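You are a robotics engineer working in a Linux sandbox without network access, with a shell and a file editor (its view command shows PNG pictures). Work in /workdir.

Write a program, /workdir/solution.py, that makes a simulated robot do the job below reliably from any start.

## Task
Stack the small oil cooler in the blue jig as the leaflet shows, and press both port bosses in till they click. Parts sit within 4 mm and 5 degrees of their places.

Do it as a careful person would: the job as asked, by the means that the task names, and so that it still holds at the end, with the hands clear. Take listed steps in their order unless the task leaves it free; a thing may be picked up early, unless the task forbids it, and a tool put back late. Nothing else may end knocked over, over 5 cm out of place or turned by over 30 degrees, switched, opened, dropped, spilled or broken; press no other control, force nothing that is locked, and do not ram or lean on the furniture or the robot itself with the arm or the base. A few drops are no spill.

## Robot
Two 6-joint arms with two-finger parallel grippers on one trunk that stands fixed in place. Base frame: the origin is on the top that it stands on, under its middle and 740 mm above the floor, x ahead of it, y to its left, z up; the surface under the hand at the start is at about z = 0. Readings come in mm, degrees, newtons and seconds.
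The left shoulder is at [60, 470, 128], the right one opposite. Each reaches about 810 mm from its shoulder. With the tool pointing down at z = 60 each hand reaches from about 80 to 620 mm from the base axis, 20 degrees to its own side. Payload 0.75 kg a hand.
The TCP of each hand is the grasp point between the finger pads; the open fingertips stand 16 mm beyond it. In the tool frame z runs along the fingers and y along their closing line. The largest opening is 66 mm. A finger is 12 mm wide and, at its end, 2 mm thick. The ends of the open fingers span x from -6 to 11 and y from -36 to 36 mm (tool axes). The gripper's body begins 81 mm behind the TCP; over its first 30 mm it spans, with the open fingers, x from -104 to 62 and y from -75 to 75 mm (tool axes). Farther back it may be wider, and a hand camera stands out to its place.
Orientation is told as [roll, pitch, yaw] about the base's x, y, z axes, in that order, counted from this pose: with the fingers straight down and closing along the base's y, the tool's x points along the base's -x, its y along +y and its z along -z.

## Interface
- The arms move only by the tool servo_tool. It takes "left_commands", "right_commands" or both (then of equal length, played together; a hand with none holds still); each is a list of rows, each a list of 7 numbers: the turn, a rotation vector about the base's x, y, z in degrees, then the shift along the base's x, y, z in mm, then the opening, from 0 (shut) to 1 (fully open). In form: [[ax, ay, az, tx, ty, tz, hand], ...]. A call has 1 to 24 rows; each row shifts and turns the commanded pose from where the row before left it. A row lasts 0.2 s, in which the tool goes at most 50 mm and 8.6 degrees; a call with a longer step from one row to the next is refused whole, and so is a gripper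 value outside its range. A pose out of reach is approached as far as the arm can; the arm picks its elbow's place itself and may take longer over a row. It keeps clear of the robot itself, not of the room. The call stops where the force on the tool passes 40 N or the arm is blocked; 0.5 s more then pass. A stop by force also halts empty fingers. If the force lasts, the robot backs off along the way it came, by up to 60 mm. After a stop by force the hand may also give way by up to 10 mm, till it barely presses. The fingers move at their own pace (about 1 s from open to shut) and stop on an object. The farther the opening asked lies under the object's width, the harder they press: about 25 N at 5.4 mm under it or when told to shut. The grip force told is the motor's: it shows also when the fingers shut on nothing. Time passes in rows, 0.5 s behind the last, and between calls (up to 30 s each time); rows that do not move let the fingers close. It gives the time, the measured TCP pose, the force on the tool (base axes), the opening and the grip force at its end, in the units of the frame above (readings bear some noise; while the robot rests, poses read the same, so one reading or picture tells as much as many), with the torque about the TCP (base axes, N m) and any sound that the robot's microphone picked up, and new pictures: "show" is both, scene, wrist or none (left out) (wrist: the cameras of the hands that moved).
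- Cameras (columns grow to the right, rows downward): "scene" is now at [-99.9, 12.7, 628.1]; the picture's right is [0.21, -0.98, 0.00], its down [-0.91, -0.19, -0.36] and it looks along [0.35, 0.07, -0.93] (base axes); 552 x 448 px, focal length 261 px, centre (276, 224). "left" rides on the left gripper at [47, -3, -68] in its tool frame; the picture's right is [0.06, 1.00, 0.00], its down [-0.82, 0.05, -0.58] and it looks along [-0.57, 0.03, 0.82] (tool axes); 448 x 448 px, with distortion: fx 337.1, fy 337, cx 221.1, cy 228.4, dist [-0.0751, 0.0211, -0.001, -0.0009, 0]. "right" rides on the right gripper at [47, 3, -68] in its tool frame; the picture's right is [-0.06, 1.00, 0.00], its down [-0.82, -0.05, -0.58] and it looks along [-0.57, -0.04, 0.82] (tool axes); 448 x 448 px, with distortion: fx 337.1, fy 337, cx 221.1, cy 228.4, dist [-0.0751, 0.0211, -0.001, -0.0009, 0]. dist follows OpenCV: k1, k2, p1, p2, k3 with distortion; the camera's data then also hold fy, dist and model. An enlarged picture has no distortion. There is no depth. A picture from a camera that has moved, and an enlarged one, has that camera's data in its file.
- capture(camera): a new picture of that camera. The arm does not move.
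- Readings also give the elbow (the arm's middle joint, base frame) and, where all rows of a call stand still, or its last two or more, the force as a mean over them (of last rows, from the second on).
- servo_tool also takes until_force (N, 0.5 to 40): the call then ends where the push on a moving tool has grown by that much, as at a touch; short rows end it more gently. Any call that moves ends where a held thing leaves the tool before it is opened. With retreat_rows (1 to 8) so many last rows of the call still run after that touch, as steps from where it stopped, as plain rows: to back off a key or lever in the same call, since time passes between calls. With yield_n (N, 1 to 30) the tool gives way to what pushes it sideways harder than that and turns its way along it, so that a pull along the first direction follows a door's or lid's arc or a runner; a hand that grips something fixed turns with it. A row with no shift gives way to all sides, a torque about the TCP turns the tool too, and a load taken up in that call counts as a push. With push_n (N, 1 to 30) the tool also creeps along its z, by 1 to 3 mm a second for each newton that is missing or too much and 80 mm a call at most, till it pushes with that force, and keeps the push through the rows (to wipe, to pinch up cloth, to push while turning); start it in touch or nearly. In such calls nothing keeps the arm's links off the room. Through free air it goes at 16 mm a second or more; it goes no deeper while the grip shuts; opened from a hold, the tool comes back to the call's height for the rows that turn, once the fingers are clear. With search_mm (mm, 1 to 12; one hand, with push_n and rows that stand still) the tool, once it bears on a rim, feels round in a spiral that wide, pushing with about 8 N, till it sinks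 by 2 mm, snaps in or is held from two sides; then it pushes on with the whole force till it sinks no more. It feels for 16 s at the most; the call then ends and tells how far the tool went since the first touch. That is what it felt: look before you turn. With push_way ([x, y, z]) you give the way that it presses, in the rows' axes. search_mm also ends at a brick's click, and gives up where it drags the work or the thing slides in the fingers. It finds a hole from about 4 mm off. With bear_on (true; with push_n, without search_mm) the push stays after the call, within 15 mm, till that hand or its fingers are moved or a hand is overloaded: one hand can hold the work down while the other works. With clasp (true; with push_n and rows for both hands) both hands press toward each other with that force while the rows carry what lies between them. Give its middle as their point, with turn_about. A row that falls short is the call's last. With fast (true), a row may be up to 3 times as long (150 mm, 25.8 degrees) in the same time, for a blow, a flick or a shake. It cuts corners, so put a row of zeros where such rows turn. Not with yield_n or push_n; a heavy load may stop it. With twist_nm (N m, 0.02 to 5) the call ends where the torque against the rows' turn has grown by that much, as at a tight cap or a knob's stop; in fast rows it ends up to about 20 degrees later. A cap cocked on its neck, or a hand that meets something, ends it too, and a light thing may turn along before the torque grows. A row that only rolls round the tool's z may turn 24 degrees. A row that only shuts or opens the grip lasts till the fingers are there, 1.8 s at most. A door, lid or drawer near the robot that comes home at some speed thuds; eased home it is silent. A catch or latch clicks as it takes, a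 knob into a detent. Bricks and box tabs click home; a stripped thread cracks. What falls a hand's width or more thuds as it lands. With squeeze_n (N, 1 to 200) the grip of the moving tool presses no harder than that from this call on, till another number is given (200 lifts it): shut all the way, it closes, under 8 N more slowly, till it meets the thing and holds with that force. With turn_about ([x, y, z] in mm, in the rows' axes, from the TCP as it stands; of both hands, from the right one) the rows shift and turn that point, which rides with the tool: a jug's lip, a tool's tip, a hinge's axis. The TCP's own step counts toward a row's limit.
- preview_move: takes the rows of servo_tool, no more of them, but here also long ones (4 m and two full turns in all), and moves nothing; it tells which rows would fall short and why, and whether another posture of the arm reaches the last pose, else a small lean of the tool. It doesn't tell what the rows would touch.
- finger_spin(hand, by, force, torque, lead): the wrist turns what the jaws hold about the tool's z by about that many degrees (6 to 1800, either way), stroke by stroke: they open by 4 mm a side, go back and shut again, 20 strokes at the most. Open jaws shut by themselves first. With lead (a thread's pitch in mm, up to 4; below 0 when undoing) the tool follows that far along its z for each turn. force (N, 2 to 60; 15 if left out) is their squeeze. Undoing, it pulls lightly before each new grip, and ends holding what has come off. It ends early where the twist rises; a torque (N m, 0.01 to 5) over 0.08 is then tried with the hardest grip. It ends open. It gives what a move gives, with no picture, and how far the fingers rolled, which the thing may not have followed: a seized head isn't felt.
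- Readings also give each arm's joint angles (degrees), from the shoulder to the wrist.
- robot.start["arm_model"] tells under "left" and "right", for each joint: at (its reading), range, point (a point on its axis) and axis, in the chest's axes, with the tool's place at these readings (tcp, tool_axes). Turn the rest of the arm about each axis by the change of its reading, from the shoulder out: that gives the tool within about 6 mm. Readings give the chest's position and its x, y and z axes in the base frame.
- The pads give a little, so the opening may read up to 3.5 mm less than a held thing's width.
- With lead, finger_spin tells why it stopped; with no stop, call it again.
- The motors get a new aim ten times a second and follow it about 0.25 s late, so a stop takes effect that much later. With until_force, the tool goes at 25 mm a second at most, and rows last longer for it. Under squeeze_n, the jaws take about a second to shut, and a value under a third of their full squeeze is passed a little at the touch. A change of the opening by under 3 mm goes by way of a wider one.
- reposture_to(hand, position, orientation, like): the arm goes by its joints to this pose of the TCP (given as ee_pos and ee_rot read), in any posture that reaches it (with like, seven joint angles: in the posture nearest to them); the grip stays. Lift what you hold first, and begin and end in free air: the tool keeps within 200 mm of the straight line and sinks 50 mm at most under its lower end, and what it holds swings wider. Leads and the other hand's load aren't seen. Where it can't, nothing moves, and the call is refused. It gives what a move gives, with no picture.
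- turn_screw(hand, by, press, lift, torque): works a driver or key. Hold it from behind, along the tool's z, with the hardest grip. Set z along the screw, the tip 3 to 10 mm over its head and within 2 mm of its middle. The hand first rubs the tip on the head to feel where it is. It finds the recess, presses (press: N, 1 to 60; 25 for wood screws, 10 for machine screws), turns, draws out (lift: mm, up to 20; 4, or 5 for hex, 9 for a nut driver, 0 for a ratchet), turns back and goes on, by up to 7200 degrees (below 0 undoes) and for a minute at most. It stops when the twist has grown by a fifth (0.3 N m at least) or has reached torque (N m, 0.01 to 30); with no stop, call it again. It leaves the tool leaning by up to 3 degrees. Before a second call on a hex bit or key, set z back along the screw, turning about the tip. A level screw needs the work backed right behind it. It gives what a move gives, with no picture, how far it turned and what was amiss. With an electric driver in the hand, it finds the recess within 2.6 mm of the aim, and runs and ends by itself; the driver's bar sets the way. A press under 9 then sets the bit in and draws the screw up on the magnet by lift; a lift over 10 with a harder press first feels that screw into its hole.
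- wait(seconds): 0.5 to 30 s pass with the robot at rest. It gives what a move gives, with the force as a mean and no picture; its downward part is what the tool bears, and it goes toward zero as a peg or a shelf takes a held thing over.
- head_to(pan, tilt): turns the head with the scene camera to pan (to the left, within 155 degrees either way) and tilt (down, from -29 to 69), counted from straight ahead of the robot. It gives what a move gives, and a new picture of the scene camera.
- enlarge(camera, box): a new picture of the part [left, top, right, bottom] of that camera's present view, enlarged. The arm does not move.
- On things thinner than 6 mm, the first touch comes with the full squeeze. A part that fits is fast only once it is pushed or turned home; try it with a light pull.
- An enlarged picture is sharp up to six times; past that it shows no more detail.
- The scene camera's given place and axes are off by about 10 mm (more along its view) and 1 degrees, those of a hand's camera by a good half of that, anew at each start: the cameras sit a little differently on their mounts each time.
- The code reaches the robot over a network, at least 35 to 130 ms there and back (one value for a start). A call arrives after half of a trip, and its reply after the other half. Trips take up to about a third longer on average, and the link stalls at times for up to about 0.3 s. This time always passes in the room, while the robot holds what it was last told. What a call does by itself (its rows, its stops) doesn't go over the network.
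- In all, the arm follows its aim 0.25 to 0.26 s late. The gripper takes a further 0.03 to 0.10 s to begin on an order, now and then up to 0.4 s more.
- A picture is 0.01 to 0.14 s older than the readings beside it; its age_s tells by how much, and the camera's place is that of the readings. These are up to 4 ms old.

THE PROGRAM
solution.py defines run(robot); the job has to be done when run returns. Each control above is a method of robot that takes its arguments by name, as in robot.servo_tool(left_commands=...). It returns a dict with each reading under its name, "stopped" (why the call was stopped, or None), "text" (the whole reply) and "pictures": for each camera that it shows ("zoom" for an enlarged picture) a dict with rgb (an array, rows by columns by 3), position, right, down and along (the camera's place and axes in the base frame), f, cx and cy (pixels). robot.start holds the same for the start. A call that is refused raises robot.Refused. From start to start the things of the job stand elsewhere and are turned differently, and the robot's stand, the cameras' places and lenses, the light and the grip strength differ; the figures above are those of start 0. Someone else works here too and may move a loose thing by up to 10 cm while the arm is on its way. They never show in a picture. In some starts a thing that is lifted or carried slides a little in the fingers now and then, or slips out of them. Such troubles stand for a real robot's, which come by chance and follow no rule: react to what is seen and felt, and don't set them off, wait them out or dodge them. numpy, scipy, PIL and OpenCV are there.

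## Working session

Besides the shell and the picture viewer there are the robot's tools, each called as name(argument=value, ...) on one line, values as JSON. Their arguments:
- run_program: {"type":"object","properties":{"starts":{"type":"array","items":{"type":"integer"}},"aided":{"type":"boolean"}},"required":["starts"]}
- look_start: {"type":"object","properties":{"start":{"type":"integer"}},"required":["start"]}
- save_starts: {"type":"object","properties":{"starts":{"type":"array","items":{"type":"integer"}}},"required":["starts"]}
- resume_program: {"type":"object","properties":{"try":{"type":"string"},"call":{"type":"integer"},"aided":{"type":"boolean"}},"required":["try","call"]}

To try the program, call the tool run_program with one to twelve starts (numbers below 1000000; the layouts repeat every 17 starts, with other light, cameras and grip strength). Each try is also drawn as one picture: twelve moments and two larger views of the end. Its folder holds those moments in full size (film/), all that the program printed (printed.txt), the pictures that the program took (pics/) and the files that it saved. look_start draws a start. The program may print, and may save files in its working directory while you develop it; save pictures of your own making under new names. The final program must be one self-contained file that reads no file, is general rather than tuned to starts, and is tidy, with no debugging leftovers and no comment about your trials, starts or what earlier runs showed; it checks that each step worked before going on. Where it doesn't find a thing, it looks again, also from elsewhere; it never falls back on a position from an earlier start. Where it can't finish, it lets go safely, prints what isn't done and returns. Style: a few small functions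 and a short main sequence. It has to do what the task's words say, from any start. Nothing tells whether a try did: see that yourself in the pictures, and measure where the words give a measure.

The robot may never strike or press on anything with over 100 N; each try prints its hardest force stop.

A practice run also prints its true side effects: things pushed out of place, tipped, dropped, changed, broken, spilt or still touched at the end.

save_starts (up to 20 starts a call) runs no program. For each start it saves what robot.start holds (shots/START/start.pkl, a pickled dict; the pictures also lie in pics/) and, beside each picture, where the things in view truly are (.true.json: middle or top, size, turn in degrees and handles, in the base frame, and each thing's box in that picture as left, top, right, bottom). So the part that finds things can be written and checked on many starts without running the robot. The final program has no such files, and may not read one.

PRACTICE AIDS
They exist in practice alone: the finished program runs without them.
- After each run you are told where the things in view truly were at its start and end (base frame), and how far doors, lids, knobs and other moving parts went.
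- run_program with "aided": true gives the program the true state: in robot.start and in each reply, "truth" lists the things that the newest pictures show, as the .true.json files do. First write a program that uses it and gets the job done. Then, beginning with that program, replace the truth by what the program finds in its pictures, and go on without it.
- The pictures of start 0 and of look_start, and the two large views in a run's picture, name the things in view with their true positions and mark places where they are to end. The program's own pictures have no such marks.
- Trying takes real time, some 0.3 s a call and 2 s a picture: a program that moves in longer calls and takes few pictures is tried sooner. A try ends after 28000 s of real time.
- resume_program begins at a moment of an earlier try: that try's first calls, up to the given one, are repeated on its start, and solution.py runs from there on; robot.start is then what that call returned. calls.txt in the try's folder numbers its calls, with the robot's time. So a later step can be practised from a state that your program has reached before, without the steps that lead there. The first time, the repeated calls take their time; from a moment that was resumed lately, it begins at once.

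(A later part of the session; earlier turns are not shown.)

View /workdir/tmp/a.png

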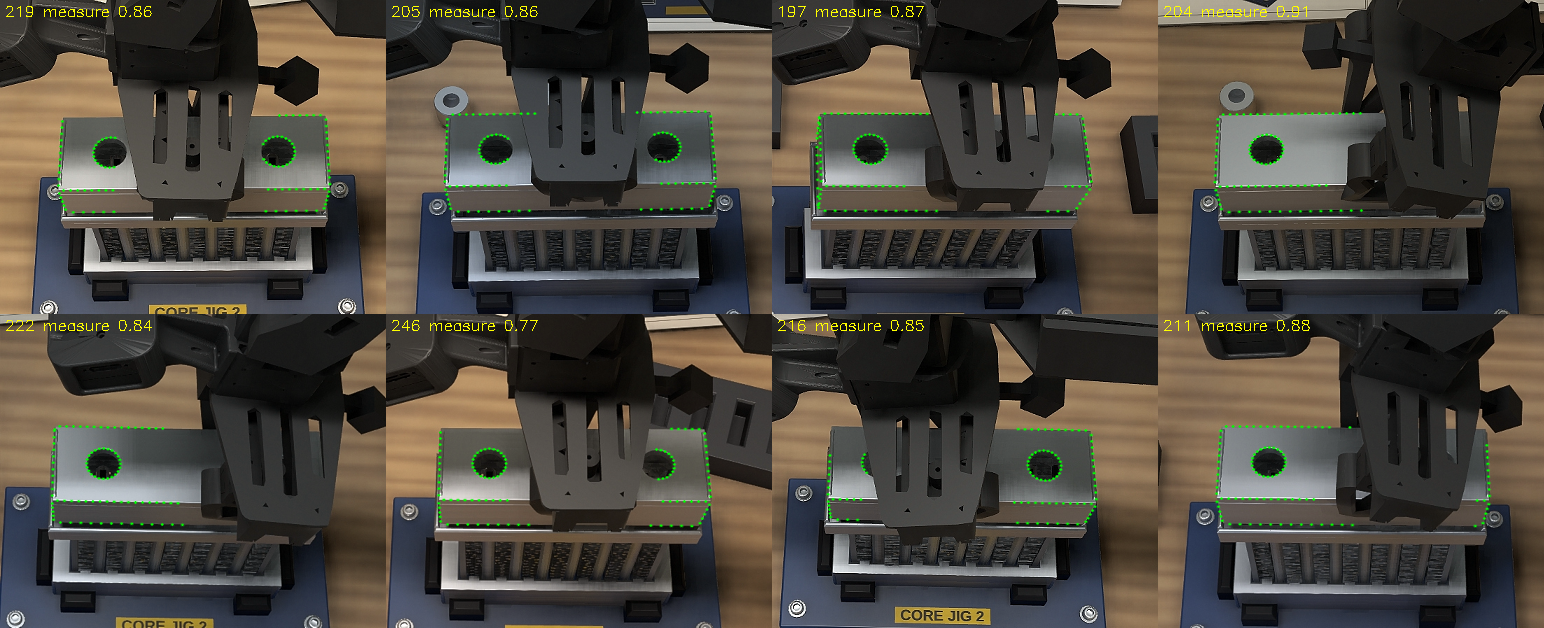

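```bash
cd /workdir && wc -l src/*.py && cat src/i_act.py
```

```text
   70 src/a_geom.py
  261 src/b_vision.py
  166 src/c_parts.py
  183 src/d_arm.py
   82 src/e_find.py
   98 src/f_hand.py
  159 src/g_bench.py
  188 src/h_plan.py
  308 src/i_act.py
  230 src/j_main.py
   20 src/x_ctl.py
   50 src/x_dbg.py
   26 src/x_exp.py
    8 src/x_res.py
   16 src/x_side.py
 1865 total


# ---------------------------------------------------------------- looking and picking

def park(bench, hand):
    hand.opening = FULL_GAP
    if not hand.parked:
        travel(bench, hand, pose(320, 0.96 * hand.points[0, 1], 260, ry=15) @ DOWN)
    hand.parked = True


def stand_back(bench, hand):
    """Takes the hand out of the head camera's view of the jig."""
    roll = hand.joints[5]
    joints = hand.joints_for(pose(290, 0.64 * hand.points[0, 1], 275) @ DOWN)
    travel(bench, hand, hand.tool_at(np.r_[joints[:5], roll]))


def tie(hand, thing, share, seen, least):
    """Ties the hand's readings to a thing that its camera has seen at some pose."""
    if share < (0.35 if thing.shape in (JIG, TUBE_RACK, FIN_RACK) or is_tipped(thing.pose) else least):
        raise Trouble(f"the {hand.side} hand does not see the {thing.name} where it was")
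    hand.correct(seen, thing.pose)


def sight_in(bench, hand, thing, view, about, spread):
    """Ties the hand more finely to a thing and all in it; spread is how far off the pose about may be."""
    seen, share, _ = bench.fit_group(thing, view, hand.solids() + FEET, about, spread)
    tie(hand, thing, share, seen @ inv(about) @ thing.pose, 0.62)


def look_at(bench, hand, point, yaw, size):
    """Takes the hand to where its camera sees a thing of some size at a point; gives the picture."""
    for turn, pitch, distance in itertools.product((0, 35, -35, 180), (-10, 0, -25, 15, -40), (2.3, 2.9)):
        sight = hand.eye[:3, 3] + (distance + size / 400) * (TIP - hand.eye[:3, 3])
        tool = pose(*point, rz=yaw + turn) @ pose(ry=-pitch) @ DOWN @ pose(*-sight)
        joints = posture(hand, tool)
        if (joints is not None and clearance(apply(tool, hand.outside()), ROBOT + bench.solids()) > 25
                and reachable(hand, joints, joints, 0)):
            hand.opening = FULL_GAP
            travel(bench, hand, tool)
            return hand.view()
    return None


def visit(bench, hand, thing, yaw):
    """Ties the hand to a thing by a view of the whole of it, unless it has been there before."""
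    if hand.work_at(thing):
        return
    shape = bench.outline(thing)
    middle = apply(thing.pose, (0, 0, shape.edges[:, 2].mean()))
    nearer = middle + 0.35 * shape.size[0] * unit((hand.points[0] - middle) * (1, 1, 0))
    view = look_at(bench, hand, middle, yaw, shape.size[0]) or look_at(bench, hand, nearer, yaw, shape.size[0])
    if not view:
        raise Trouble(f"the {hand.side} hand gets no view of the {thing.name}")
    solids = hand.solids() + FEET + bench.solids(thing)
    if is_tipped(thing.pose):
        middle = apply(thing.pose, RING)
        share, m = locate_boss(view, middle, pose(*-middle[:2]) @ thing.pose, solids)
        return tie(hand, thing, share, pose(*apply(m, (0, 0, middle[2])) - middle) @ thing.pose, 0.55)
    span = 40 if thing in bench.loose else 55
    tie(hand, thing, *locate(shape, thing.pose, [view], span, 8, solids, (8, 3, 3), lifts=(-12, 0, 12)), 0.5)
    if shape is not thing.shape:
        view.camera = hand.tool @ hand.eye
        sight_in(bench, hand, thing, view, raised(thing.pose, shape.size[2]), (4, 4, 5, 2, 2, 1))


def slide_out(bench, thing):
    """The shortest slide that frees a part which lies close in at an arm's base."""
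    def cost(shift):
        corners = apply(thing.pose, thing.shape.corners) + shift
        near = np.linalg.norm(corners[:, None, :2] - BASES, axis=2).min()
        return np.linalg.norm(shift) + 5 * max(0, 128 - near) + 5 * max(0, 6 - clearance(corners, bench.solids(thing)))

    if thing.rack or thing.pose[2, 3] > 5:
        return np.zeros(3)
    return min(cloud(range(-48, 49, 8), range(-48, 49, 8), [0]), key=cost)


def pick(bench, way):
    thing, hand, base = way.thing, way.hand, way.thing.rack or way.thing
    thing.tried.append(way)
    hand.opening = FULL_GAP
    visit(bench, hand, base, yaw_of(thing.pose))
    tool, slide, slant = thing.pose @ way.grasp @ leaning(way.lean), slide_out(bench, thing), not thing.rack
    top = level(thing.pose, apply(thing.pose, thing.shape.corners)[:, 2].max())
    far, middling, near = (backed(tool, top[2, 3] - apply(tool, TIP)[2] + gap, slant) for gap in (45, 18, 6))
    travel(bench, hand, far)
    hand.move(middling)
    view = hand.view(apply(top, cloud((-35, 35), (-35, 35), [0])) if thing.shape is BOSS else None)
    sight_in(bench, hand, base, view, top, (5, 5, 4, 1, 1, 2))
    hand.opening = opening_for(thing.shape)
    hand.move(near, 60)
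    hand.settle(near, TIP, (1.5, 1.5, 4, 1, 1, 1))
    hand.approach(tool, 60)
    hand.settle(tool, TIP, (1, 1, 1.2, 0.8, 0.8, 0.8))
    hand.grip(0)
    dbg(hand, 'gripped')
    if not hand.grips(thing):
        raise Trouble(f"the fingers missed the {thing.name}")
    before, lift = thing.pose, lift_for(thing)
    hand.thing, thing.home = thing, (thing.rack, thing.local if thing.rack else pose(*slide) @ before)
    hand.hold = inv(hand.tool @ leaning(-way.lean)) @ before
    thing.lay(None)
    if slide.any():
        hand.move(pose(*slide[:2], 2) @ hand.tool, 40, free=False)
    track = hand.straight(raised(hand.tool, 28), 50)
    hand.follow(track + hand.straight(backed(hand.tool, lift, slant), 150, track[-1]))
    dbg(hand, 'lifted')
    see_held(bench, hand, close_view(hand), (2, 1, 2, 1, 2.5, 1))


# ---------------------------------------------------------------- placing

SLIPS = (2, 1, 2.3, 1, 5, 9), (4, 1, 5, 1, 3, 3)        # how far a part may turn, or slide, in the fingers
NUDGES = np.array(2 * [(0, 0), (0, 0), (-0.7, -0.8), (0.7, 0.8), (-0.7, 0.8), (0.7, -0.8)])     # the aim's offset at each try
SKID = np.array([0.8, 0])       # how far the soft arm gives, away from its camera, as a boss touches down


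def see_held(bench, hand, view, *spreads):
    """Measures how the part sits in the fingers, by wider searches where the first fits badly; gives the covariance."""
    thing, pads = hand.thing, pose(*apply(inv(hand.hold), PAD))
    guess, eye, solids = hand.load @ pads, apply(inv(hand.load), view.camera[:3, 3]), hand.solids() + bench.solids()
    best, doubt = 0.35, covariance(spreads[0])
    for spread, shape in itertools.product(spreads, thing.shape.twins):
        if best < 0.75:
            edges, own = moved(inv(pads), shape.outline(eye)), [s @ pads for s in shape.solids]
            m, share, left = fit(edges, guess, view, solids, own, spread)
            if share > best + 0.06:
                best, doubt, thing.shape = share, left, shape
                hand.hold = inv(hand.tool) @ shape.sharpen(m @ inv(pads), view)
    lever = np.eye(6)
    lever[:3, 3:] = np.cross(np.eye(3), pads[:3, 3]) * DEG
    return lever @ doubt @ lever.T


def close_view(hand):
    """The hand's picture, enlarged to the held part and what is next to it."""
    shape = hand.thing.shape
    return hand.view(apply(hand.load, shape.corners + (24, 10, 0) * np.sign(shape.corners)))


def measure(bench, hand, spread, slips=()):
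    """Finds where the held part is over its place, by the hand's camera and, where it can tell, by the head's."""
    view, small = hand.view(), hand.thing.shape in (FIN, TURNED_FIN, BOSS)
    steady = (1.5, 0.5, 1.5, 0.5, 3, 0.5) if slips and hand.thing.shape is BOSS else (1, 0.5, 1, 0.5, 1, 0.5)
    doubt = see_held(bench, hand, close_view(hand) if small else view, steady, *slips)
    shape, load = hand.thing.shape, hand.load
    seen, share, rest = bench.fit_group(bench.cover if shape is BOSS else hand.place, view,
                                        hand.solids() + [s @ inv(load) for s in shape.solids], load, spread)
    if share > 0.35:
        hand.correct(seen, load)
    if small or hand.place is not bench.jig:
        return
    doubt += (rest if share > 0.35 else covariance(spread)) + covariance((0.4, 0.4, 0.4, 0.2, 0.2, 0.2))
    load, view = hand.load, bench.zoom_on(shape, hand.load, 25 if shape is COVER else 15)
    seen, share, _ = fit(shape.outline(apply(inv(load), view.camera[:3, 3])), load, view,
                         hand.solids(True) + bench.solids(), shape.solids, doubt)
    if share > 0.45:
        hand.correct(load, seen)
    if shape is COVER:
        blocking = hand.solids(True) + [s @ inv(hand.load) for s in shape.solids]
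        seen, share, _ = bench.fit_group(bench.header, view, blocking, bench.header.pose, (2, 1, 0.1, 0.1, 0.1, 0.4))
        if share > 0.5:
            bench.header.lay(seen, bench.jig)


def align(bench, hand, goal):
    """Brings the held part to the pose that goal gives, measuring anew till it is seen there."""
    allowed = np.array((1, 1, 2, 0.9, 0.9, 1.2))
    for _ in range(4):
        hand.settle(goal() @ inv(hand.hold), hand.hold[:3, 3], 0.75 * allowed)
        measure(bench, hand, (1.2, 1.2, 1, 0.4, 0.4, 0.4))
        dbg(hand, 'hover', goal())
        if abs(offset(hand.load, goal()) / allowed).max() < 1:
            break


def lower(hand, seat, height, speed=25):
    """Lowers the held part to a height over its seat; gives the height that it has got to."""
    hand.approach(raised(seat, height) @ inv(hand.hold), speed, free=False)
    dbg(hand, f'lowered {height}', seat)
    return (hand.load - seat)[2, 3]


def has_landed(hand, seat, height):
    """Whether the hand bears on something, short of a height over the seat."""
    return (hand.load - seat)[2, 3] > height + 2.5 and hand.reply[hand.side + "_wrist_force"][2] > 7


def make_flush(hand, seat, height, allowed):
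    """Brings a fin flush with its neighbours at a height; tells whether the hand hangs free there."""
    for _ in range(5):
        if has_landed(hand, seat, height):
            return False
        hand.settle(raised(seat, height) @ inv(hand.hold), hand.hold[:3, 3] + (0, 0, -40), allowed, 1)
    return not has_landed(hand, seat, height)


def ease_home(hand, seat):
    """Takes a fin the last of the way down, or till a finger lands on its neighbour; let go, it slides home.

    The fingers may hug the neighbours by now, so the fin is not drawn out again, whatever stops the hand.
    """
    with contextlib.suppress(Trouble):
        if make_flush(hand, seat, 20, (0.7, 1.2, 4, 1, 1, 2)):
            lower(hand, seat, -2, 40)
            if abs(apply(inv(seat), hand.load[:3, 3])[1]) > 1.3 and not has_landed(hand, seat, 3):
                lower(hand, seat, 4)
                make_flush(hand, seat, 4, (0.9, 4, 4, 2, 2, 3))
    dbg(hand, 'eased', seat)


def enter(hand, seat, entry, nudge):
    """Feeds the part into its seat by stages; tells whether it got home."""
    if lower(hand, seat @ pose(*nudge), entry - 14) > entry - min(6, entry / 2):
        return False
    if not isinstance(hand.thing.shape, Fin):
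        return lower(hand, seat @ pose(*nudge), -2, 40) < 8
    if lower(hand, seat, 20, 50) > 35:
        return False
    ease_home(hand, seat)
    return True


def has_clicked(hand):
    """Whether a boss was heard to snap in, and not to pop out again."""
    return hand.sounds.rfind("snap") > hand.sounds.rfind("pop")


def press_in(hand, seat):
    """Feels lightly for a boss's port, and presses it home once it has entered; tells whether it stays there."""
    entered = SPIGOT - 0.7
    if any(lower(hand, seat @ pose(-back), 2.5) < entered for back in (0, 1.2, 2.4)):
        seat = seat @ pose(apply(inv(seat), hand.load[:3, 3])[0].clip(-1.2, 0))
        for height in (0, -5, -9, -13):
            if has_clicked(hand) or lower(hand, seat, height) > entered:
                break
    if has_clicked(hand):
        hand.grip(opening_for(BOSS))
    if hand.opening and not has_clicked(hand):
        hand.grip(0)
    return has_clicked(hand)


def let_go(hand, m, rack, clear):
    """Leaves the held part at a pose, and draws the fingers up to a height."""
    hand.grip(opening_for(hand.thing.shape))
    hand.thing.lay(m, rack)
    hand.thing = None
    if not rack:
        hand.move(hand.tool @ pose(z=-20), 40, free=False)
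    hand.move(raised(hand.tool, clear - apply(hand.tool, TIP)[2]), 80)


def place(bench, hand, step, turn, height):
    """Carries the held part to a height over its seat, sets it in, and lets go."""
    thing, base = hand.thing, step.support.rack or step.support

    def seat(above=0.0, nudge=(0, 0)):
        return step.support.pose @ step.seat @ pose(rz=turn) @ pose(*nudge, above)

    hand.work_at(base)
    hand.sounds = ""
    over = seat(height - seat()[2, 3])
    travel(bench, hand, over @ inv(hand.hold))
    dbg(hand, 'over', over)
    see_held(bench, hand, close_view(hand), (1, 0.5, 1, 0.5, 1, 0.5), *SLIPS)
    hand.settle(over @ inv(hand.hold), hand.hold[:3, 3], (2.5, 2.5, 4, 2, 2, 2))
    # A boss would hide its port, so it first hovers beside it.
    aside = 22 * (thing.shape is BOSS) * unit(-hand.tool[:3, 0] * (1, 1, 0))
    for attempt, nudge in enumerate(NUDGES - SKID * (thing.shape is BOSS)):
        hand.move(pose(*aside) @ seat(step.entry + 14) @ inv(hand.hold))
        measure(bench, hand, (4, 4, 3, 1.2, 1.2, 1.5), SLIPS if attempt else ())
        dbg(hand, 'first', seat(step.entry + 14))
        hand.move(seat(step.entry + 4, nudge) @ inv(hand.hold), 60)
        align(bench, hand, lambda: seat(step.entry + 4, nudge))
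        if not hand.grips(thing):
            raise Trouble(f"the {thing.name} has left the fingers")
        if press_in(hand, seat(0, nudge)) if thing.shape is BOSS else enter(hand, seat(), step.entry, nudge):
            return let_go(hand, seat(), base, seat(max(thing.shape.size[2], step.entry) + 20)[2, 3])
    raise Trouble(f"the {thing.name} does not go in")


def set_down(bench, hand, m):
    """Stands the held part on the table, feeling for it."""
    travel(bench, hand, raised(m, 60) @ inv(hand.hold))
    lower(hand, m, 14, 80)
    hand.settle(raised(m, 14) @ inv(hand.hold), hand.hold[:3, 3], (3, 3, 2, 1, 1, 3))
    for height in range(10, -15, -2):
        if lower(hand, m, height) > height + 2.5 or hand.reply[hand.side + "_wrist_force"][2] > 9:
            break
    let_go(hand, pose(*(hand.load - m)[:2, 3]) @ m, None, hand.thing.shape.size[2] + 50)


def check(bench, hand, thing):
    """Makes sure that the part has stayed in its seat, and takes note of how a broad one lies."""
    stand_back(bench, hand)
    seat, seen = thing.pose, bench.shows(thing)
    if seen is None:
        park(bench, hand)
        seen = bench.shows(thing)
    if seen is None or thing.shape is BOSS and not has_clicked(hand):
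        thing.lay(None)
        raise Trouble(f"the {thing.name} is not in its place")
    note(thing.name, 'placed', 1, twist(inv(seat) @ seen))
    if thing.shape in (TANK, HEADER, COVER):
        thing.lay(level(seen, seat[2, 3]), bench.jig)
```

```bash
cd /workdir && cat src/j_main.py && cat src/g_bench.py && cat src/x_dbg.py
```

```text
# ---------------------------------------------------------------- the job

# Parts to take one from, the thing that carries its seat, the seat on that, and the height of the seat's mouth.
Step = namedtuple("Step", "things support seat entry")
TRIES = 5


def steps(bench):
    """The leaflet's steps. Tubes go in from the right and fins from the left, away from the hand that brings them."""
    yield Step([bench.tank], bench.jig, pose(z=JIG_FLOOR), 16)
    left = np.sign(bench.tank.pose[1, 0])
    for things, places in ((bench.tubes, TUBE_SLOTS), (bench.plates, PLATE_SLOTS)):
        for x in places:
            yield Step(things, bench.tank, pose(left * x, 0, 30 - SLOT_DEPTH), SLOT_DEPTH)
    for x in FIN_GAPS:
        yield Step(bench.fins, bench.tank, pose(-left * x, 0, 30), 94)
    yield Step([bench.header], bench.tank, pose(z=110), 14)
    yield Step([bench.cover], bench.header, pose(z=HEADER_FLOOR), 6)
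    bench.cover.shape = SEATED_COVER
    for x in PORTS:
        yield Step(bench.bosses, bench.cover, pose(x, 0, 32 - SPIGOT), SPIGOT)


def make_room(bench, hands, hand):
    for other in hands:
        if other is not hand:
            park(bench, other)


def free_spots(bench, thing, stances, served):
    """Poses of a part in the clear and in one of some stances, the nearest first, at which served gives a way for it."""
    old, obstacles = thing.pose, ROBOT + bench.solids(thing)
    shifts = sorted(cloud(range(-20, 361, 25), range(-350, 351, 25), [0]),
                    key=lambda p: np.linalg.norm(p - old[:3, 3]) + 3 * max(0, 240 - np.linalg.norm(p[:2] - BASES, axis=1).min()))
    shifts = [p for p in shifts if clearance(apply(stances[0], thing.shape.corners) + p, obstacles) > 35]
    for shift, stance in itertools.product(shifts[:40:2], stances):
        thing.lay(pose(*shift) @ stance)
        good = served()
        thing.lay(old)
        if good:
            yield pose(*shift) @ stance


def move_aside(bench, hands, thing, served, stances=None):
    """Moves a part to a spot where it can be taken, by default upright; tells whether there was a way."""
    stances = stances or [pose(rz=yaw_of(thing.pose))]
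    for spot in itertools.islice(free_spots(bench, thing, stances, served), 3 + 3 * len(stances)):
        way = choose(bench, hands, [thing], spot, 0)
        if way:
            note('== aside', way.hand.side, thing.name, way.pitch, apply(way.grasp, PAD), way.lean, twist(thing.pose), twist(spot))
            make_room(bench, hands, way.hand)
            pick(bench, way)
            set_down(bench, way.hand, spot @ pose(rz=way.turn))
            thing.tried.clear()
            for hand in hands:
                hand.fixes.pop(thing, None)
            return True
    return False


def bring_out(bench, hands, thing, served):
    """Stands a part where served gives a way for it; a tipped boss may first need room, or to be laid on its side."""
    def can_turn_to(*stances):
        return lambda: any(choose(bench, hands, [thing], pose(*thing.pose[:2, 3]) @ stance, 0) for stance in stances)

    sides = [pose(rz=turn) @ ON_SIDE for turn in range(0, 360, 45)]
    for _ in range(3):
        if move_aside(bench, hands, thing, served) or not is_tipped(thing.pose):
            return
        if not (move_aside(bench, hands, thing, can_turn_to(UPRIGHT), sides)
                or move_aside(bench, hands, thing, can_turn_to(*sides), [UPSIDE_DOWN])):
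            return


def fit_in(bench, hands, step):
    """Does one step of the leaflet."""
    things = sorted([t for t in step.things if t.rack is not bench.jig], key=lambda t: t.pose[1, 3])
    things = things[::max(1, len(things) - 1)]

    def plan():
        return choose(bench, hands, things, step.support.pose @ step.seat, step.entry)

    way = plan()
    if not way and not things[0].rack:
        bring_out(bench, hands, things[0], plan)
        way = plan()
    if not way:
        raise Trouble(f"no hand can take the {things[0].name} to its place")
    note('==', way.thing.name, way.hand.side, float(way.pitch), apply(way.grasp, PAD), *way[4:])
    make_room(bench, hands, way.hand)
    pick(bench, way)
    place(bench, way.hand, step, way.turn, way.height)
    check(bench, way.hand, way.thing)


def way_when_stacked(bench, hands, boss):
    """Whether a boss would get to the ports once the stack stands."""
    later = copy.copy(bench)
    later.things = [bench.jig, bench.wall, bench.leaflet, *bench.racks, *bench.bosses, Thing("stack", STACK, HERE, bench.jig)]
    return all(choose(later, hands, [boss], bench.jig.pose @ pose(x, 0, 160.1), SPIGOT) for x in PORTS)


def free_boss(bench, hands, boss):
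    """Moves a boss away from where the stack would shut it in."""
    if not way_when_stacked(bench, hands, boss):
        bring_out(bench, hands, boss, lambda: way_when_stacked(bench, hands, boss))


def put_back(bench, hand):
    """Returns the held part to where it was taken from."""
    rack, m = hand.thing.home
    if rack:
        place(bench, hand, Step([], rack, m, rack.shape.size[2] - RACK_FLOOR), 0, 145)
    else:
        hand.work_at(hand.thing)
        set_down(bench, hand, m)


def free_hands(bench, hands):
    """Lifts the hands out of the work, puts back what they hold, and parks them."""
    for hand in hands:
        if hand.parked:
            continue
        if "out of reach" in hand.reply["text"]:
            back_off(hand)
        if not (hand.thing and hand.grips(hand.thing)):
            hand.thing = None
            hand.grip(FULL_GAP)
        lowest = apply(hand.tool, hand.outside())[:, 2].min()
        for rise in np.linspace(max(150 - lowest, 30), 0, 6):
            if posture(hand, raised(hand.tool, rise)) is not None:
                hand.move(raised(hand.tool, rise), 80, free=False)
                break
        if hand.thing:
            put_back(bench, hand)
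        park(bench, hand)


def search(bench, hands, missing):
    """Looks with the hands' cameras for things that the head camera did not find, first where they were last."""
    spots = [t.spot * (1, 1, 0) for t in missing if t.spot.any()] + list(cloud((40, 190, 330), (-320, -110, 110, 320), [0]))
    while missing and spots:
        spots.sort(key=lambda spot: -np.linalg.norm(spot - missing[0].spot))
        spot = spots.pop()
        hand = hands[int(spot[1] < 0)]
        make_room(bench, hands, hand)
        hand.work_at(bench.jig)
        view = look_at(bench, hand, spot, np.degrees(np.arctan2(*(spot - hand.points[0])[1::-1])), 200)
        if view:
            bench.find(missing, [view], hand.solids())
            for boss in [thing for thing in missing if thing.shape is BOSS]:
                bench.find_stance(boss, view, hand.solids())
            missing = [thing for thing in missing if thing.local is None]
    if missing:
        raise Trouble(f"the {missing[0].name} is nowhere to be seen")


def recover(bench, hands):
    """Frees the hands after a mishap, and looks anew for the parts."""
    free_hands(bench, hands)
    if bench.jig.local is None:
        return
    loose = [t for t in bench.loose if not t.rack]
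    for hand, thing in itertools.product(hands, loose):
        hand.fixes.pop(thing, None)
    bench.find(loose, bench.overview())
    for boss in [thing for thing in loose if thing.shape is BOSS]:
        bench.find_stance(boss, bench.zoom(boss.spot + cloud((-110, 110), (-110, 110), [0])))
    search(bench, hands, [thing for thing in loose if thing.local is None])
    note('recovered', [twist(t.pose)[[0, 1, 5]] for t in loose])
    for thing in [t for t in bench.things if t.local is None and t.home[0]]:
        thing.rack, thing.local = thing.home
        if bench.shows(thing) is None:
            thing.lay(None)
            raise Trouble(f"the {thing.name} has fallen")


def persist(bench, hands, action, *what):
    """Does something, and after a mishap sorts things out and tries again."""
    for attempt in range(TRIES):
        try:
            if attempt:
                recover(bench, hands)
            return action(bench, hands, *what)
        except (Trouble, bench.robot.Refused) as trouble:
            note('!! trouble', trouble)
            if attempt == TRIES - 1:
                raise


def get_bearings(bench, hands):
    """Finds everything on the table, and ties both hands to the empty jig."""
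    for hand in hands:
        park(bench, hand)
        note(hand.find_fingers())
    missing = bench.survey()
    note('missing', [t.name for t in missing])
    note(*[f"{t.name}{twist(t.pose)[[0, 1, 5]].round()}" for t in bench.known() if not t.rack])
    for hand in hands:
        visit(bench, hand, bench.jig, 90 * -np.sign(hand.points[0, 1]))
        park(bench, hand)
    search(bench, hands, [thing for thing in missing if thing is not bench.leaflet])


def assemble(bench, hands):
    persist(bench, hands, get_bearings)
    for boss in bench.bosses:
        persist(bench, hands, free_boss, boss)
    for i, step in enumerate(steps(bench)):
        checkpoint(bench, hands, i)
        persist(bench, hands, fit_in, step)
    print("The cooler is stacked, and both bosses have clicked in.")
    note('ALL DONE')


def run(robot):
    bench = Bench(robot)
    hands = [Hand(robot, side, bench.wall) for side in ("left", "right")]
    try:
        assemble(bench, hands)
    except (Trouble, robot.Refused) as trouble:
        left = [t.name for t in bench.loose + bench.tubes + bench.plates + bench.fins if t.rack is not bench.jig]
        print(f"Not finished: {trouble}. Not in place: {', '.join(left)}.")
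    try:
        free_hands(bench, hands)
    except (Trouble, robot.Refused) as trouble:
        print(f"The hands are not parked: {trouble}.")
    bench.overview()


# ---------------------------------------------------------------- the bench as the head camera sees it

BASES = np.array([(60, -470), (60, 470)])
FEET = [block(pose(*base), a, a, 0, z) for base in BASES for a, z in ((190, 12), (130, 160))]
PLINTH = [(161, 490, 8), (161, 428, 8), (102, 369, 0), (16, 369, 0), (-31, 416, 0)]      # the left base plate's inner rim
PLINTHS = Shape((200, 980, 8), [line(a, b, np.cross((0, 0, side), b - a), DARK, 5) for side in (1, -1)
                                for rim in [np.array(PLINTH) * (1, side, 1)] for a, b in zip(rim, rim[1:])])
TRUNK_FOOT = block(HERE, 105, 105, 0, 30)
ROBOT = [*FEET, TRUNK_FOOT, block(HERE, 60, 60, 0, 900)]


class Thing:
    """A part with its last known pose; one that stands in a rack or in the jig keeps its pose within that."""

    def __init__(self, name, shape, local=None, rack=None):
        self.name, self.shape, self.local, self.rack = name, shape, local, rack
        self.home = rack, local     # where it was taken from
        self.spot = np.zeros(3)     # where it was last
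        self.tried = []             # the ways of taking it that have not got it anywhere

    @property
    def pose(self):
        return self.rack.pose @ self.local if self.rack else self.local

    def lay(self, m, rack=None):
        self.local, self.rack = inv(rack.pose) @ m if rack else m, rack
        self.spot = self.spot if m is None else m[:3, 3]

    def solids(self):
        return [s @ inv(self.pose) for s in self.shape.solids]

    def outline(self, view):
        return moved(self.pose, self.shape.outline(apply(inv(self.pose), view.camera[:3, 3])))


class Bench:
    def __init__(self, robot):
        self.robot, self.levelling = robot, HERE
        self.jig, self.leaflet = Thing("jig", JIG), Thing("leaflet", LEAFLET)
        self.wall = Thing("wall", WALL, pose(330, BASES[0, 1] - 150))       # taken to be close by till it is seen
        self.tank, self.header, self.cover = Thing("lower tank", TANK), Thing("header plate", HEADER), Thing("upper tank", COVER)
        self.bosses = [Thing(f"boss {i}", BOSS) for i in (1, 2)]
        self.racks = [Thing("tube rack", TUBE_RACK), Thing("fin rack", FIN_RACK)]
        self.tubes, self.plates, self.fins = (
            [Thing(f"{name} {i + 1}", shape, pose(x, 0, RACK_FLOOR), rack) for i, x in enumerate(places)]
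            for name, shape, places, rack in (("tube", TUBE, RACK_TUBES, self.racks[0]),
                                              ("side plate", PLATE, RACK_PLATES, self.racks[0]),
                                              ("fin strip", FIN, RACK_FINS, self.racks[1])))
        self.loose = [self.tank, self.header, self.cover, *self.bosses]
        self.things = [self.jig, self.wall, self.leaflet, *self.loose, *self.racks, *self.tubes, *self.plates, *self.fins]
        self.whole = None

    def known(self, but=()):
        """The things that stand at a known place, without some and what stands in those."""
        return [t for t in self.things if (t.rack or t).local is not None and t not in but and t.rack not in but]

    def solids(self, *but):
        return [s for t in self.known(but) for s in t.solids()]

    def group(self, thing):
        """A thing and what stands in it."""
        return [thing] + [t for t in self.things if t.rack is thing]

    def outline(self, thing):
        """The shape of a thing together with what stands in it."""
        items = [(t.shape, t.local) for t in self.group(thing)[1:]]
        return joined(thing.shape, items) if items else thing.shape

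    def fit_group(self, thing, view, solids, about, spread):
        """Fits a thing with all in it, as moving with the pose about; gives what fit gives."""
        group = self.group(thing)
        edges = moved(inv(about), np.vstack([t.outline(view) for t in group]))
        return fit(edges, about, view, solids + self.solids(thing), [s @ about for t in group for s in t.solids()], spread)

    def levelled(self, picture):
        view = View(picture)
        view.camera = self.levelling @ view.camera
        return view

    def zoom(self, points):
        return self.levelled(self.robot.enlarge(camera="scene", box=self.whole.box(points))["pictures"]["zoom"])

    def zoom_on(self, shape, m, margin=15):
        return self.zoom(apply(m, shape.corners + margin * np.sign(shape.corners - (0, 0, 1))))

    def overview(self):
        self.whole = self.levelled(self.robot.head_to(pan=0, tilt=69)["pictures"]["scene"])
        return [self.zoom(cloud((-110, 440), ys, [20])) for ys in ((-20, 490), (-490, 20))] + [self.whole]

    def find(self, things, views, solids=()):
        """Looks for the things all over the table; the best fits take their places first. Gives those not found."""
        shapes, solids = {thing: self.outline(thing) for thing in things}, [*solids, *FEET, *self.solids(*things)]
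        fits, eye = {shape: scan(shape, views, solids) for shape in set(shapes.values())}, views[0].camera[:3, 3]
        for thing in things:
            thing.lay(None)
        for share, m, thing in sorted([(*fit, t) for t in things for fit in fits[shapes[t]]],
                                      key=lambda fit: (-fit[0], np.linalg.norm(fit[1][:3, 3] - fit[2].spot))):
            if thing.local is None and share > (0.45 if thing in self.racks else 0.68) and not any(
                    overlap(thing.shape, m, t.shape, t.pose) or overlap(t.shape, t.pose, thing.shape, m)
                    for t in self.known([self.wall])):
                thing.lay(on_table(m, thing.shape.edges[:, 2].mean(), eye))
        return [thing for thing in things if thing.local is None]

    def find_stance(self, boss, view, solids=()):
        """Finds how a boss rests where it has been seen, or else anywhere around where it was last."""
        shifts = [0] if boss.local is not None else cloud((-70, 0, 70), (-70, 0, 70), [0])
        solids = [*solids, *FEET, TRUNK_FOOT, *self.solids(boss)]
        turns = [range(0, 360, 12 if abs(stance[2, 2]) < 0.9 else 360) for stance in STANCES]
        fits = [(*locate_boss(view, boss.spot + shift, stance, solids, its_turns), stance)
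                for shift in shifts for stance, its_turns in zip(STANCES, turns)]
        note('stances', np.round(np.reshape([f[0] for f in fits], (-1, 4)).max(0) * 100))
        share, m, stance = max(fits, key=lambda fit: fit[0])
        if share > 0.56:
            boss.lay(on_table(m, 14, view.camera[:3, 3]) @ stance)

    def shows(self, thing):
        """Whether the head camera sees a part where it is taken to be; gives the pose that it sees, or None."""
        shape, m = thing.shape, thing.pose
        view = self.zoom_on(shape, m)
        seen, share, _ = fit(shape.outline(apply(inv(m), view.camera[:3, 3])), m, view, self.solids(thing), shape.solids,
                             (2.5, 2.5, 0.5, 0.5, 1, 1))
        return seen if shape.shows(m, view, share) else None

    def find_wall(self, view):
        """The wall on the right stands where the table ends."""
        (score, m), = Plan([view], (330, -720), 330, 0, 3).search(WALL.edges, pose(330, -770), (3, 170), range(-6, 7), count=1)
        if score > 0.25:
            self.wall.lay(m)

    def realign(self, views, change):
        """Learns that all that the head camera shows is truly moved by change."""
        self.levelling = change @ self.levelling
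        for view in views:
            view.camera = change @ view.camera

    def survey(self):
        """Levels the camera by the jig, centres it by the arms' base plates, and finds all else; gives what is missing."""
        views = self.overview()
        share, m = max(scan(JIG, views, []), key=lambda fit: fit[0])
        if share < 0.6:
            raise Trouble("the jig is nowhere to be seen")
        close = self.zoom(apply(m, JIG.corners * 1.1))
        m = refine(JIG.edges, m, [close], own=JIG.solids, spread=(20, 20, 20, 1, 1, 5), prior=level(m, m[2, 3]))[0]
        self.realign(views, level(m) @ inv(m))
        share, plinths = locate(PLINTHS, HERE, views, 36, 3, spread=(3, 0.3, 0.05), cell=2.5)
        note('plinths', share, twist(plinths))
        change = inv(level(plinths)) if share > 0.4 else HERE
        self.realign(views, change)
        self.jig.lay(change @ level(m))
        self.find_wall(self.whole)
        return [thing for group in ([self.leaflet], self.loose, self.racks) for thing in self.find(group, views)]


def on_table(m, z, eye):
    """Slides a fitted pose along the line of sight to its point at height z, down onto the table."""
    point = apply(m, (0, 0, z))
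    return pose(*(eye + (point - eye) * (z - eye[2]) / (point[2] - eye[2]))[:2], rz=yaw_of(m))

# ---- development only
import sys,os,pickle,time,traceback,io; sys.path.insert(0,'/workdir')
from explib import Log
np.set_printoptions(precision=1,suppress=True,linewidth=200)
_log=open('log.txt','w'); _n=[0]; _rb=[None]
def note(*a):
    print(len(_rb[0].log)-1 if _rb[0] else '',*a,file=_log,flush=True)
def dbg(hand,tag,want=None):
    r=hand.reply; s=hand.side
    note(tag,'t',r['time'],'gap',hand.gap,'F',r[s+'_wrist_force'],*(() if want is None else ('err',twist(inv(want)@hand.load))),'fix',hand.shift,hand.bias[3:],hand.sounds)
os.makedirs('fits',exist_ok=True); os.makedirs('state',exist_ok=True)
_refine,_locate,_scan,_fit=refine,locate,scan,fit; _depth=[0]
def _save(kind,edges,guess,m,share,views,solids,own,extra,sd=''):
    _n[0]+=1; v=views[0]; who=sys._getframe(2).f_code.co_name
    note(f'  fit{_n[0]:03d}',who,round(share,2),twist(inv(guess)@m),sd)
    pickle.dump(dict(kind=kind,who=who,edges=np.float32(edges),guess=guess,m=m,share=share,solids=np.float32(solids),own=own,extra=extra,png=cv2.imencode('.jpg',v.rgb,[cv2.IMWRITE_JPEG_QUALITY,98,cv2.IMWRITE_JPEG_SAMPLING_FACTOR,cv2.IMWRITE_JPEG_SAMPLING_FACTOR_444])[1],camera=v.camera,focal=v.focal,centre=v.centre,dist=v.dist),open(f'fits/{_n[0]:03d}.pkl','wb'))
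def refine(edges,guess,views,solids=(),own=(),*a,**k):
    r=_refine(edges,guess,views,solids,own,*a,**k)
    if not _depth[0] and sys._getframe(1).f_code.co_name not in('<listcomp>','<genexpr>','find_fingers','locate_boss'): _save('refine',edges,guess,r[0],r[1],views,solids,own,(a,k))
    return r
def fit(edges,guess,view,solids,own,spread):
    _depth[0]+=1; r=_fit(edges,guess,view,solids,own,spread); _depth[0]-=1
    if not _depth[0]: _save('fit',edges,guess,r[0],r[1],[view],solids,own,spread,np.sqrt(np.diag(r[2])))
    return r
def locate(shape,guess,views,span,turn,solids=(),*a,**k):
    _depth[0]+=1; r=_locate(shape,guess,views,span,turn,solids,*a,**k); _depth[0]-=1
    if not _depth[0]: _save('locate',shape.edges,guess,r[1],r[0],views,solids,shape.solids,(span,turn,a,k))
    return r
def scan(*a,**k):
    _depth[0]+=1; r=_scan(*a,**k); _depth[0]-=1; note('scan',a[0].size,[round(float(s),2) for s in np.sort([s for s,m in r])[::-1][:3]]); return r
def _named(): return {k:v for k,v in globals().items() if isinstance(v,Shape) or k in('Bench','Hand','Thing','View','Way')}
class _P(pickle.Pickler):
    def persistent_id(s,o):
        if o is _rb[0]: return 'robot'
        if isinstance(o,(Shape,type)):
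            for k,v in s.names.items():
                if v is o: return k
class _U(pickle.Unpickler):
    def persistent_load(s,k): return _rb[0] if k=='robot' else globals()[k]
def checkpoint(bench,hands,tag):
    bench.whole.lab=bench.whole.slopes=None
    p=_P(open(f'state/{tag}.pkl','wb')); p.names=_named(); p.dump((bench,hands)); note('checkpoint',tag)
def restore(run,tag): return _U(open(f'/workdir/runs/{run}/state/{tag}.pkl','rb')).load()
_run=run
def run(robot):
    _rb[0]=rb=Log(robot); rb.note=note; t=time.process_time()
    try: _run(rb)
    except Exception: note(traceback.format_exc()); print(traceback.format_exc()[-300:])
    note('cpu',round(time.process_time()-t)); rb.save()
```

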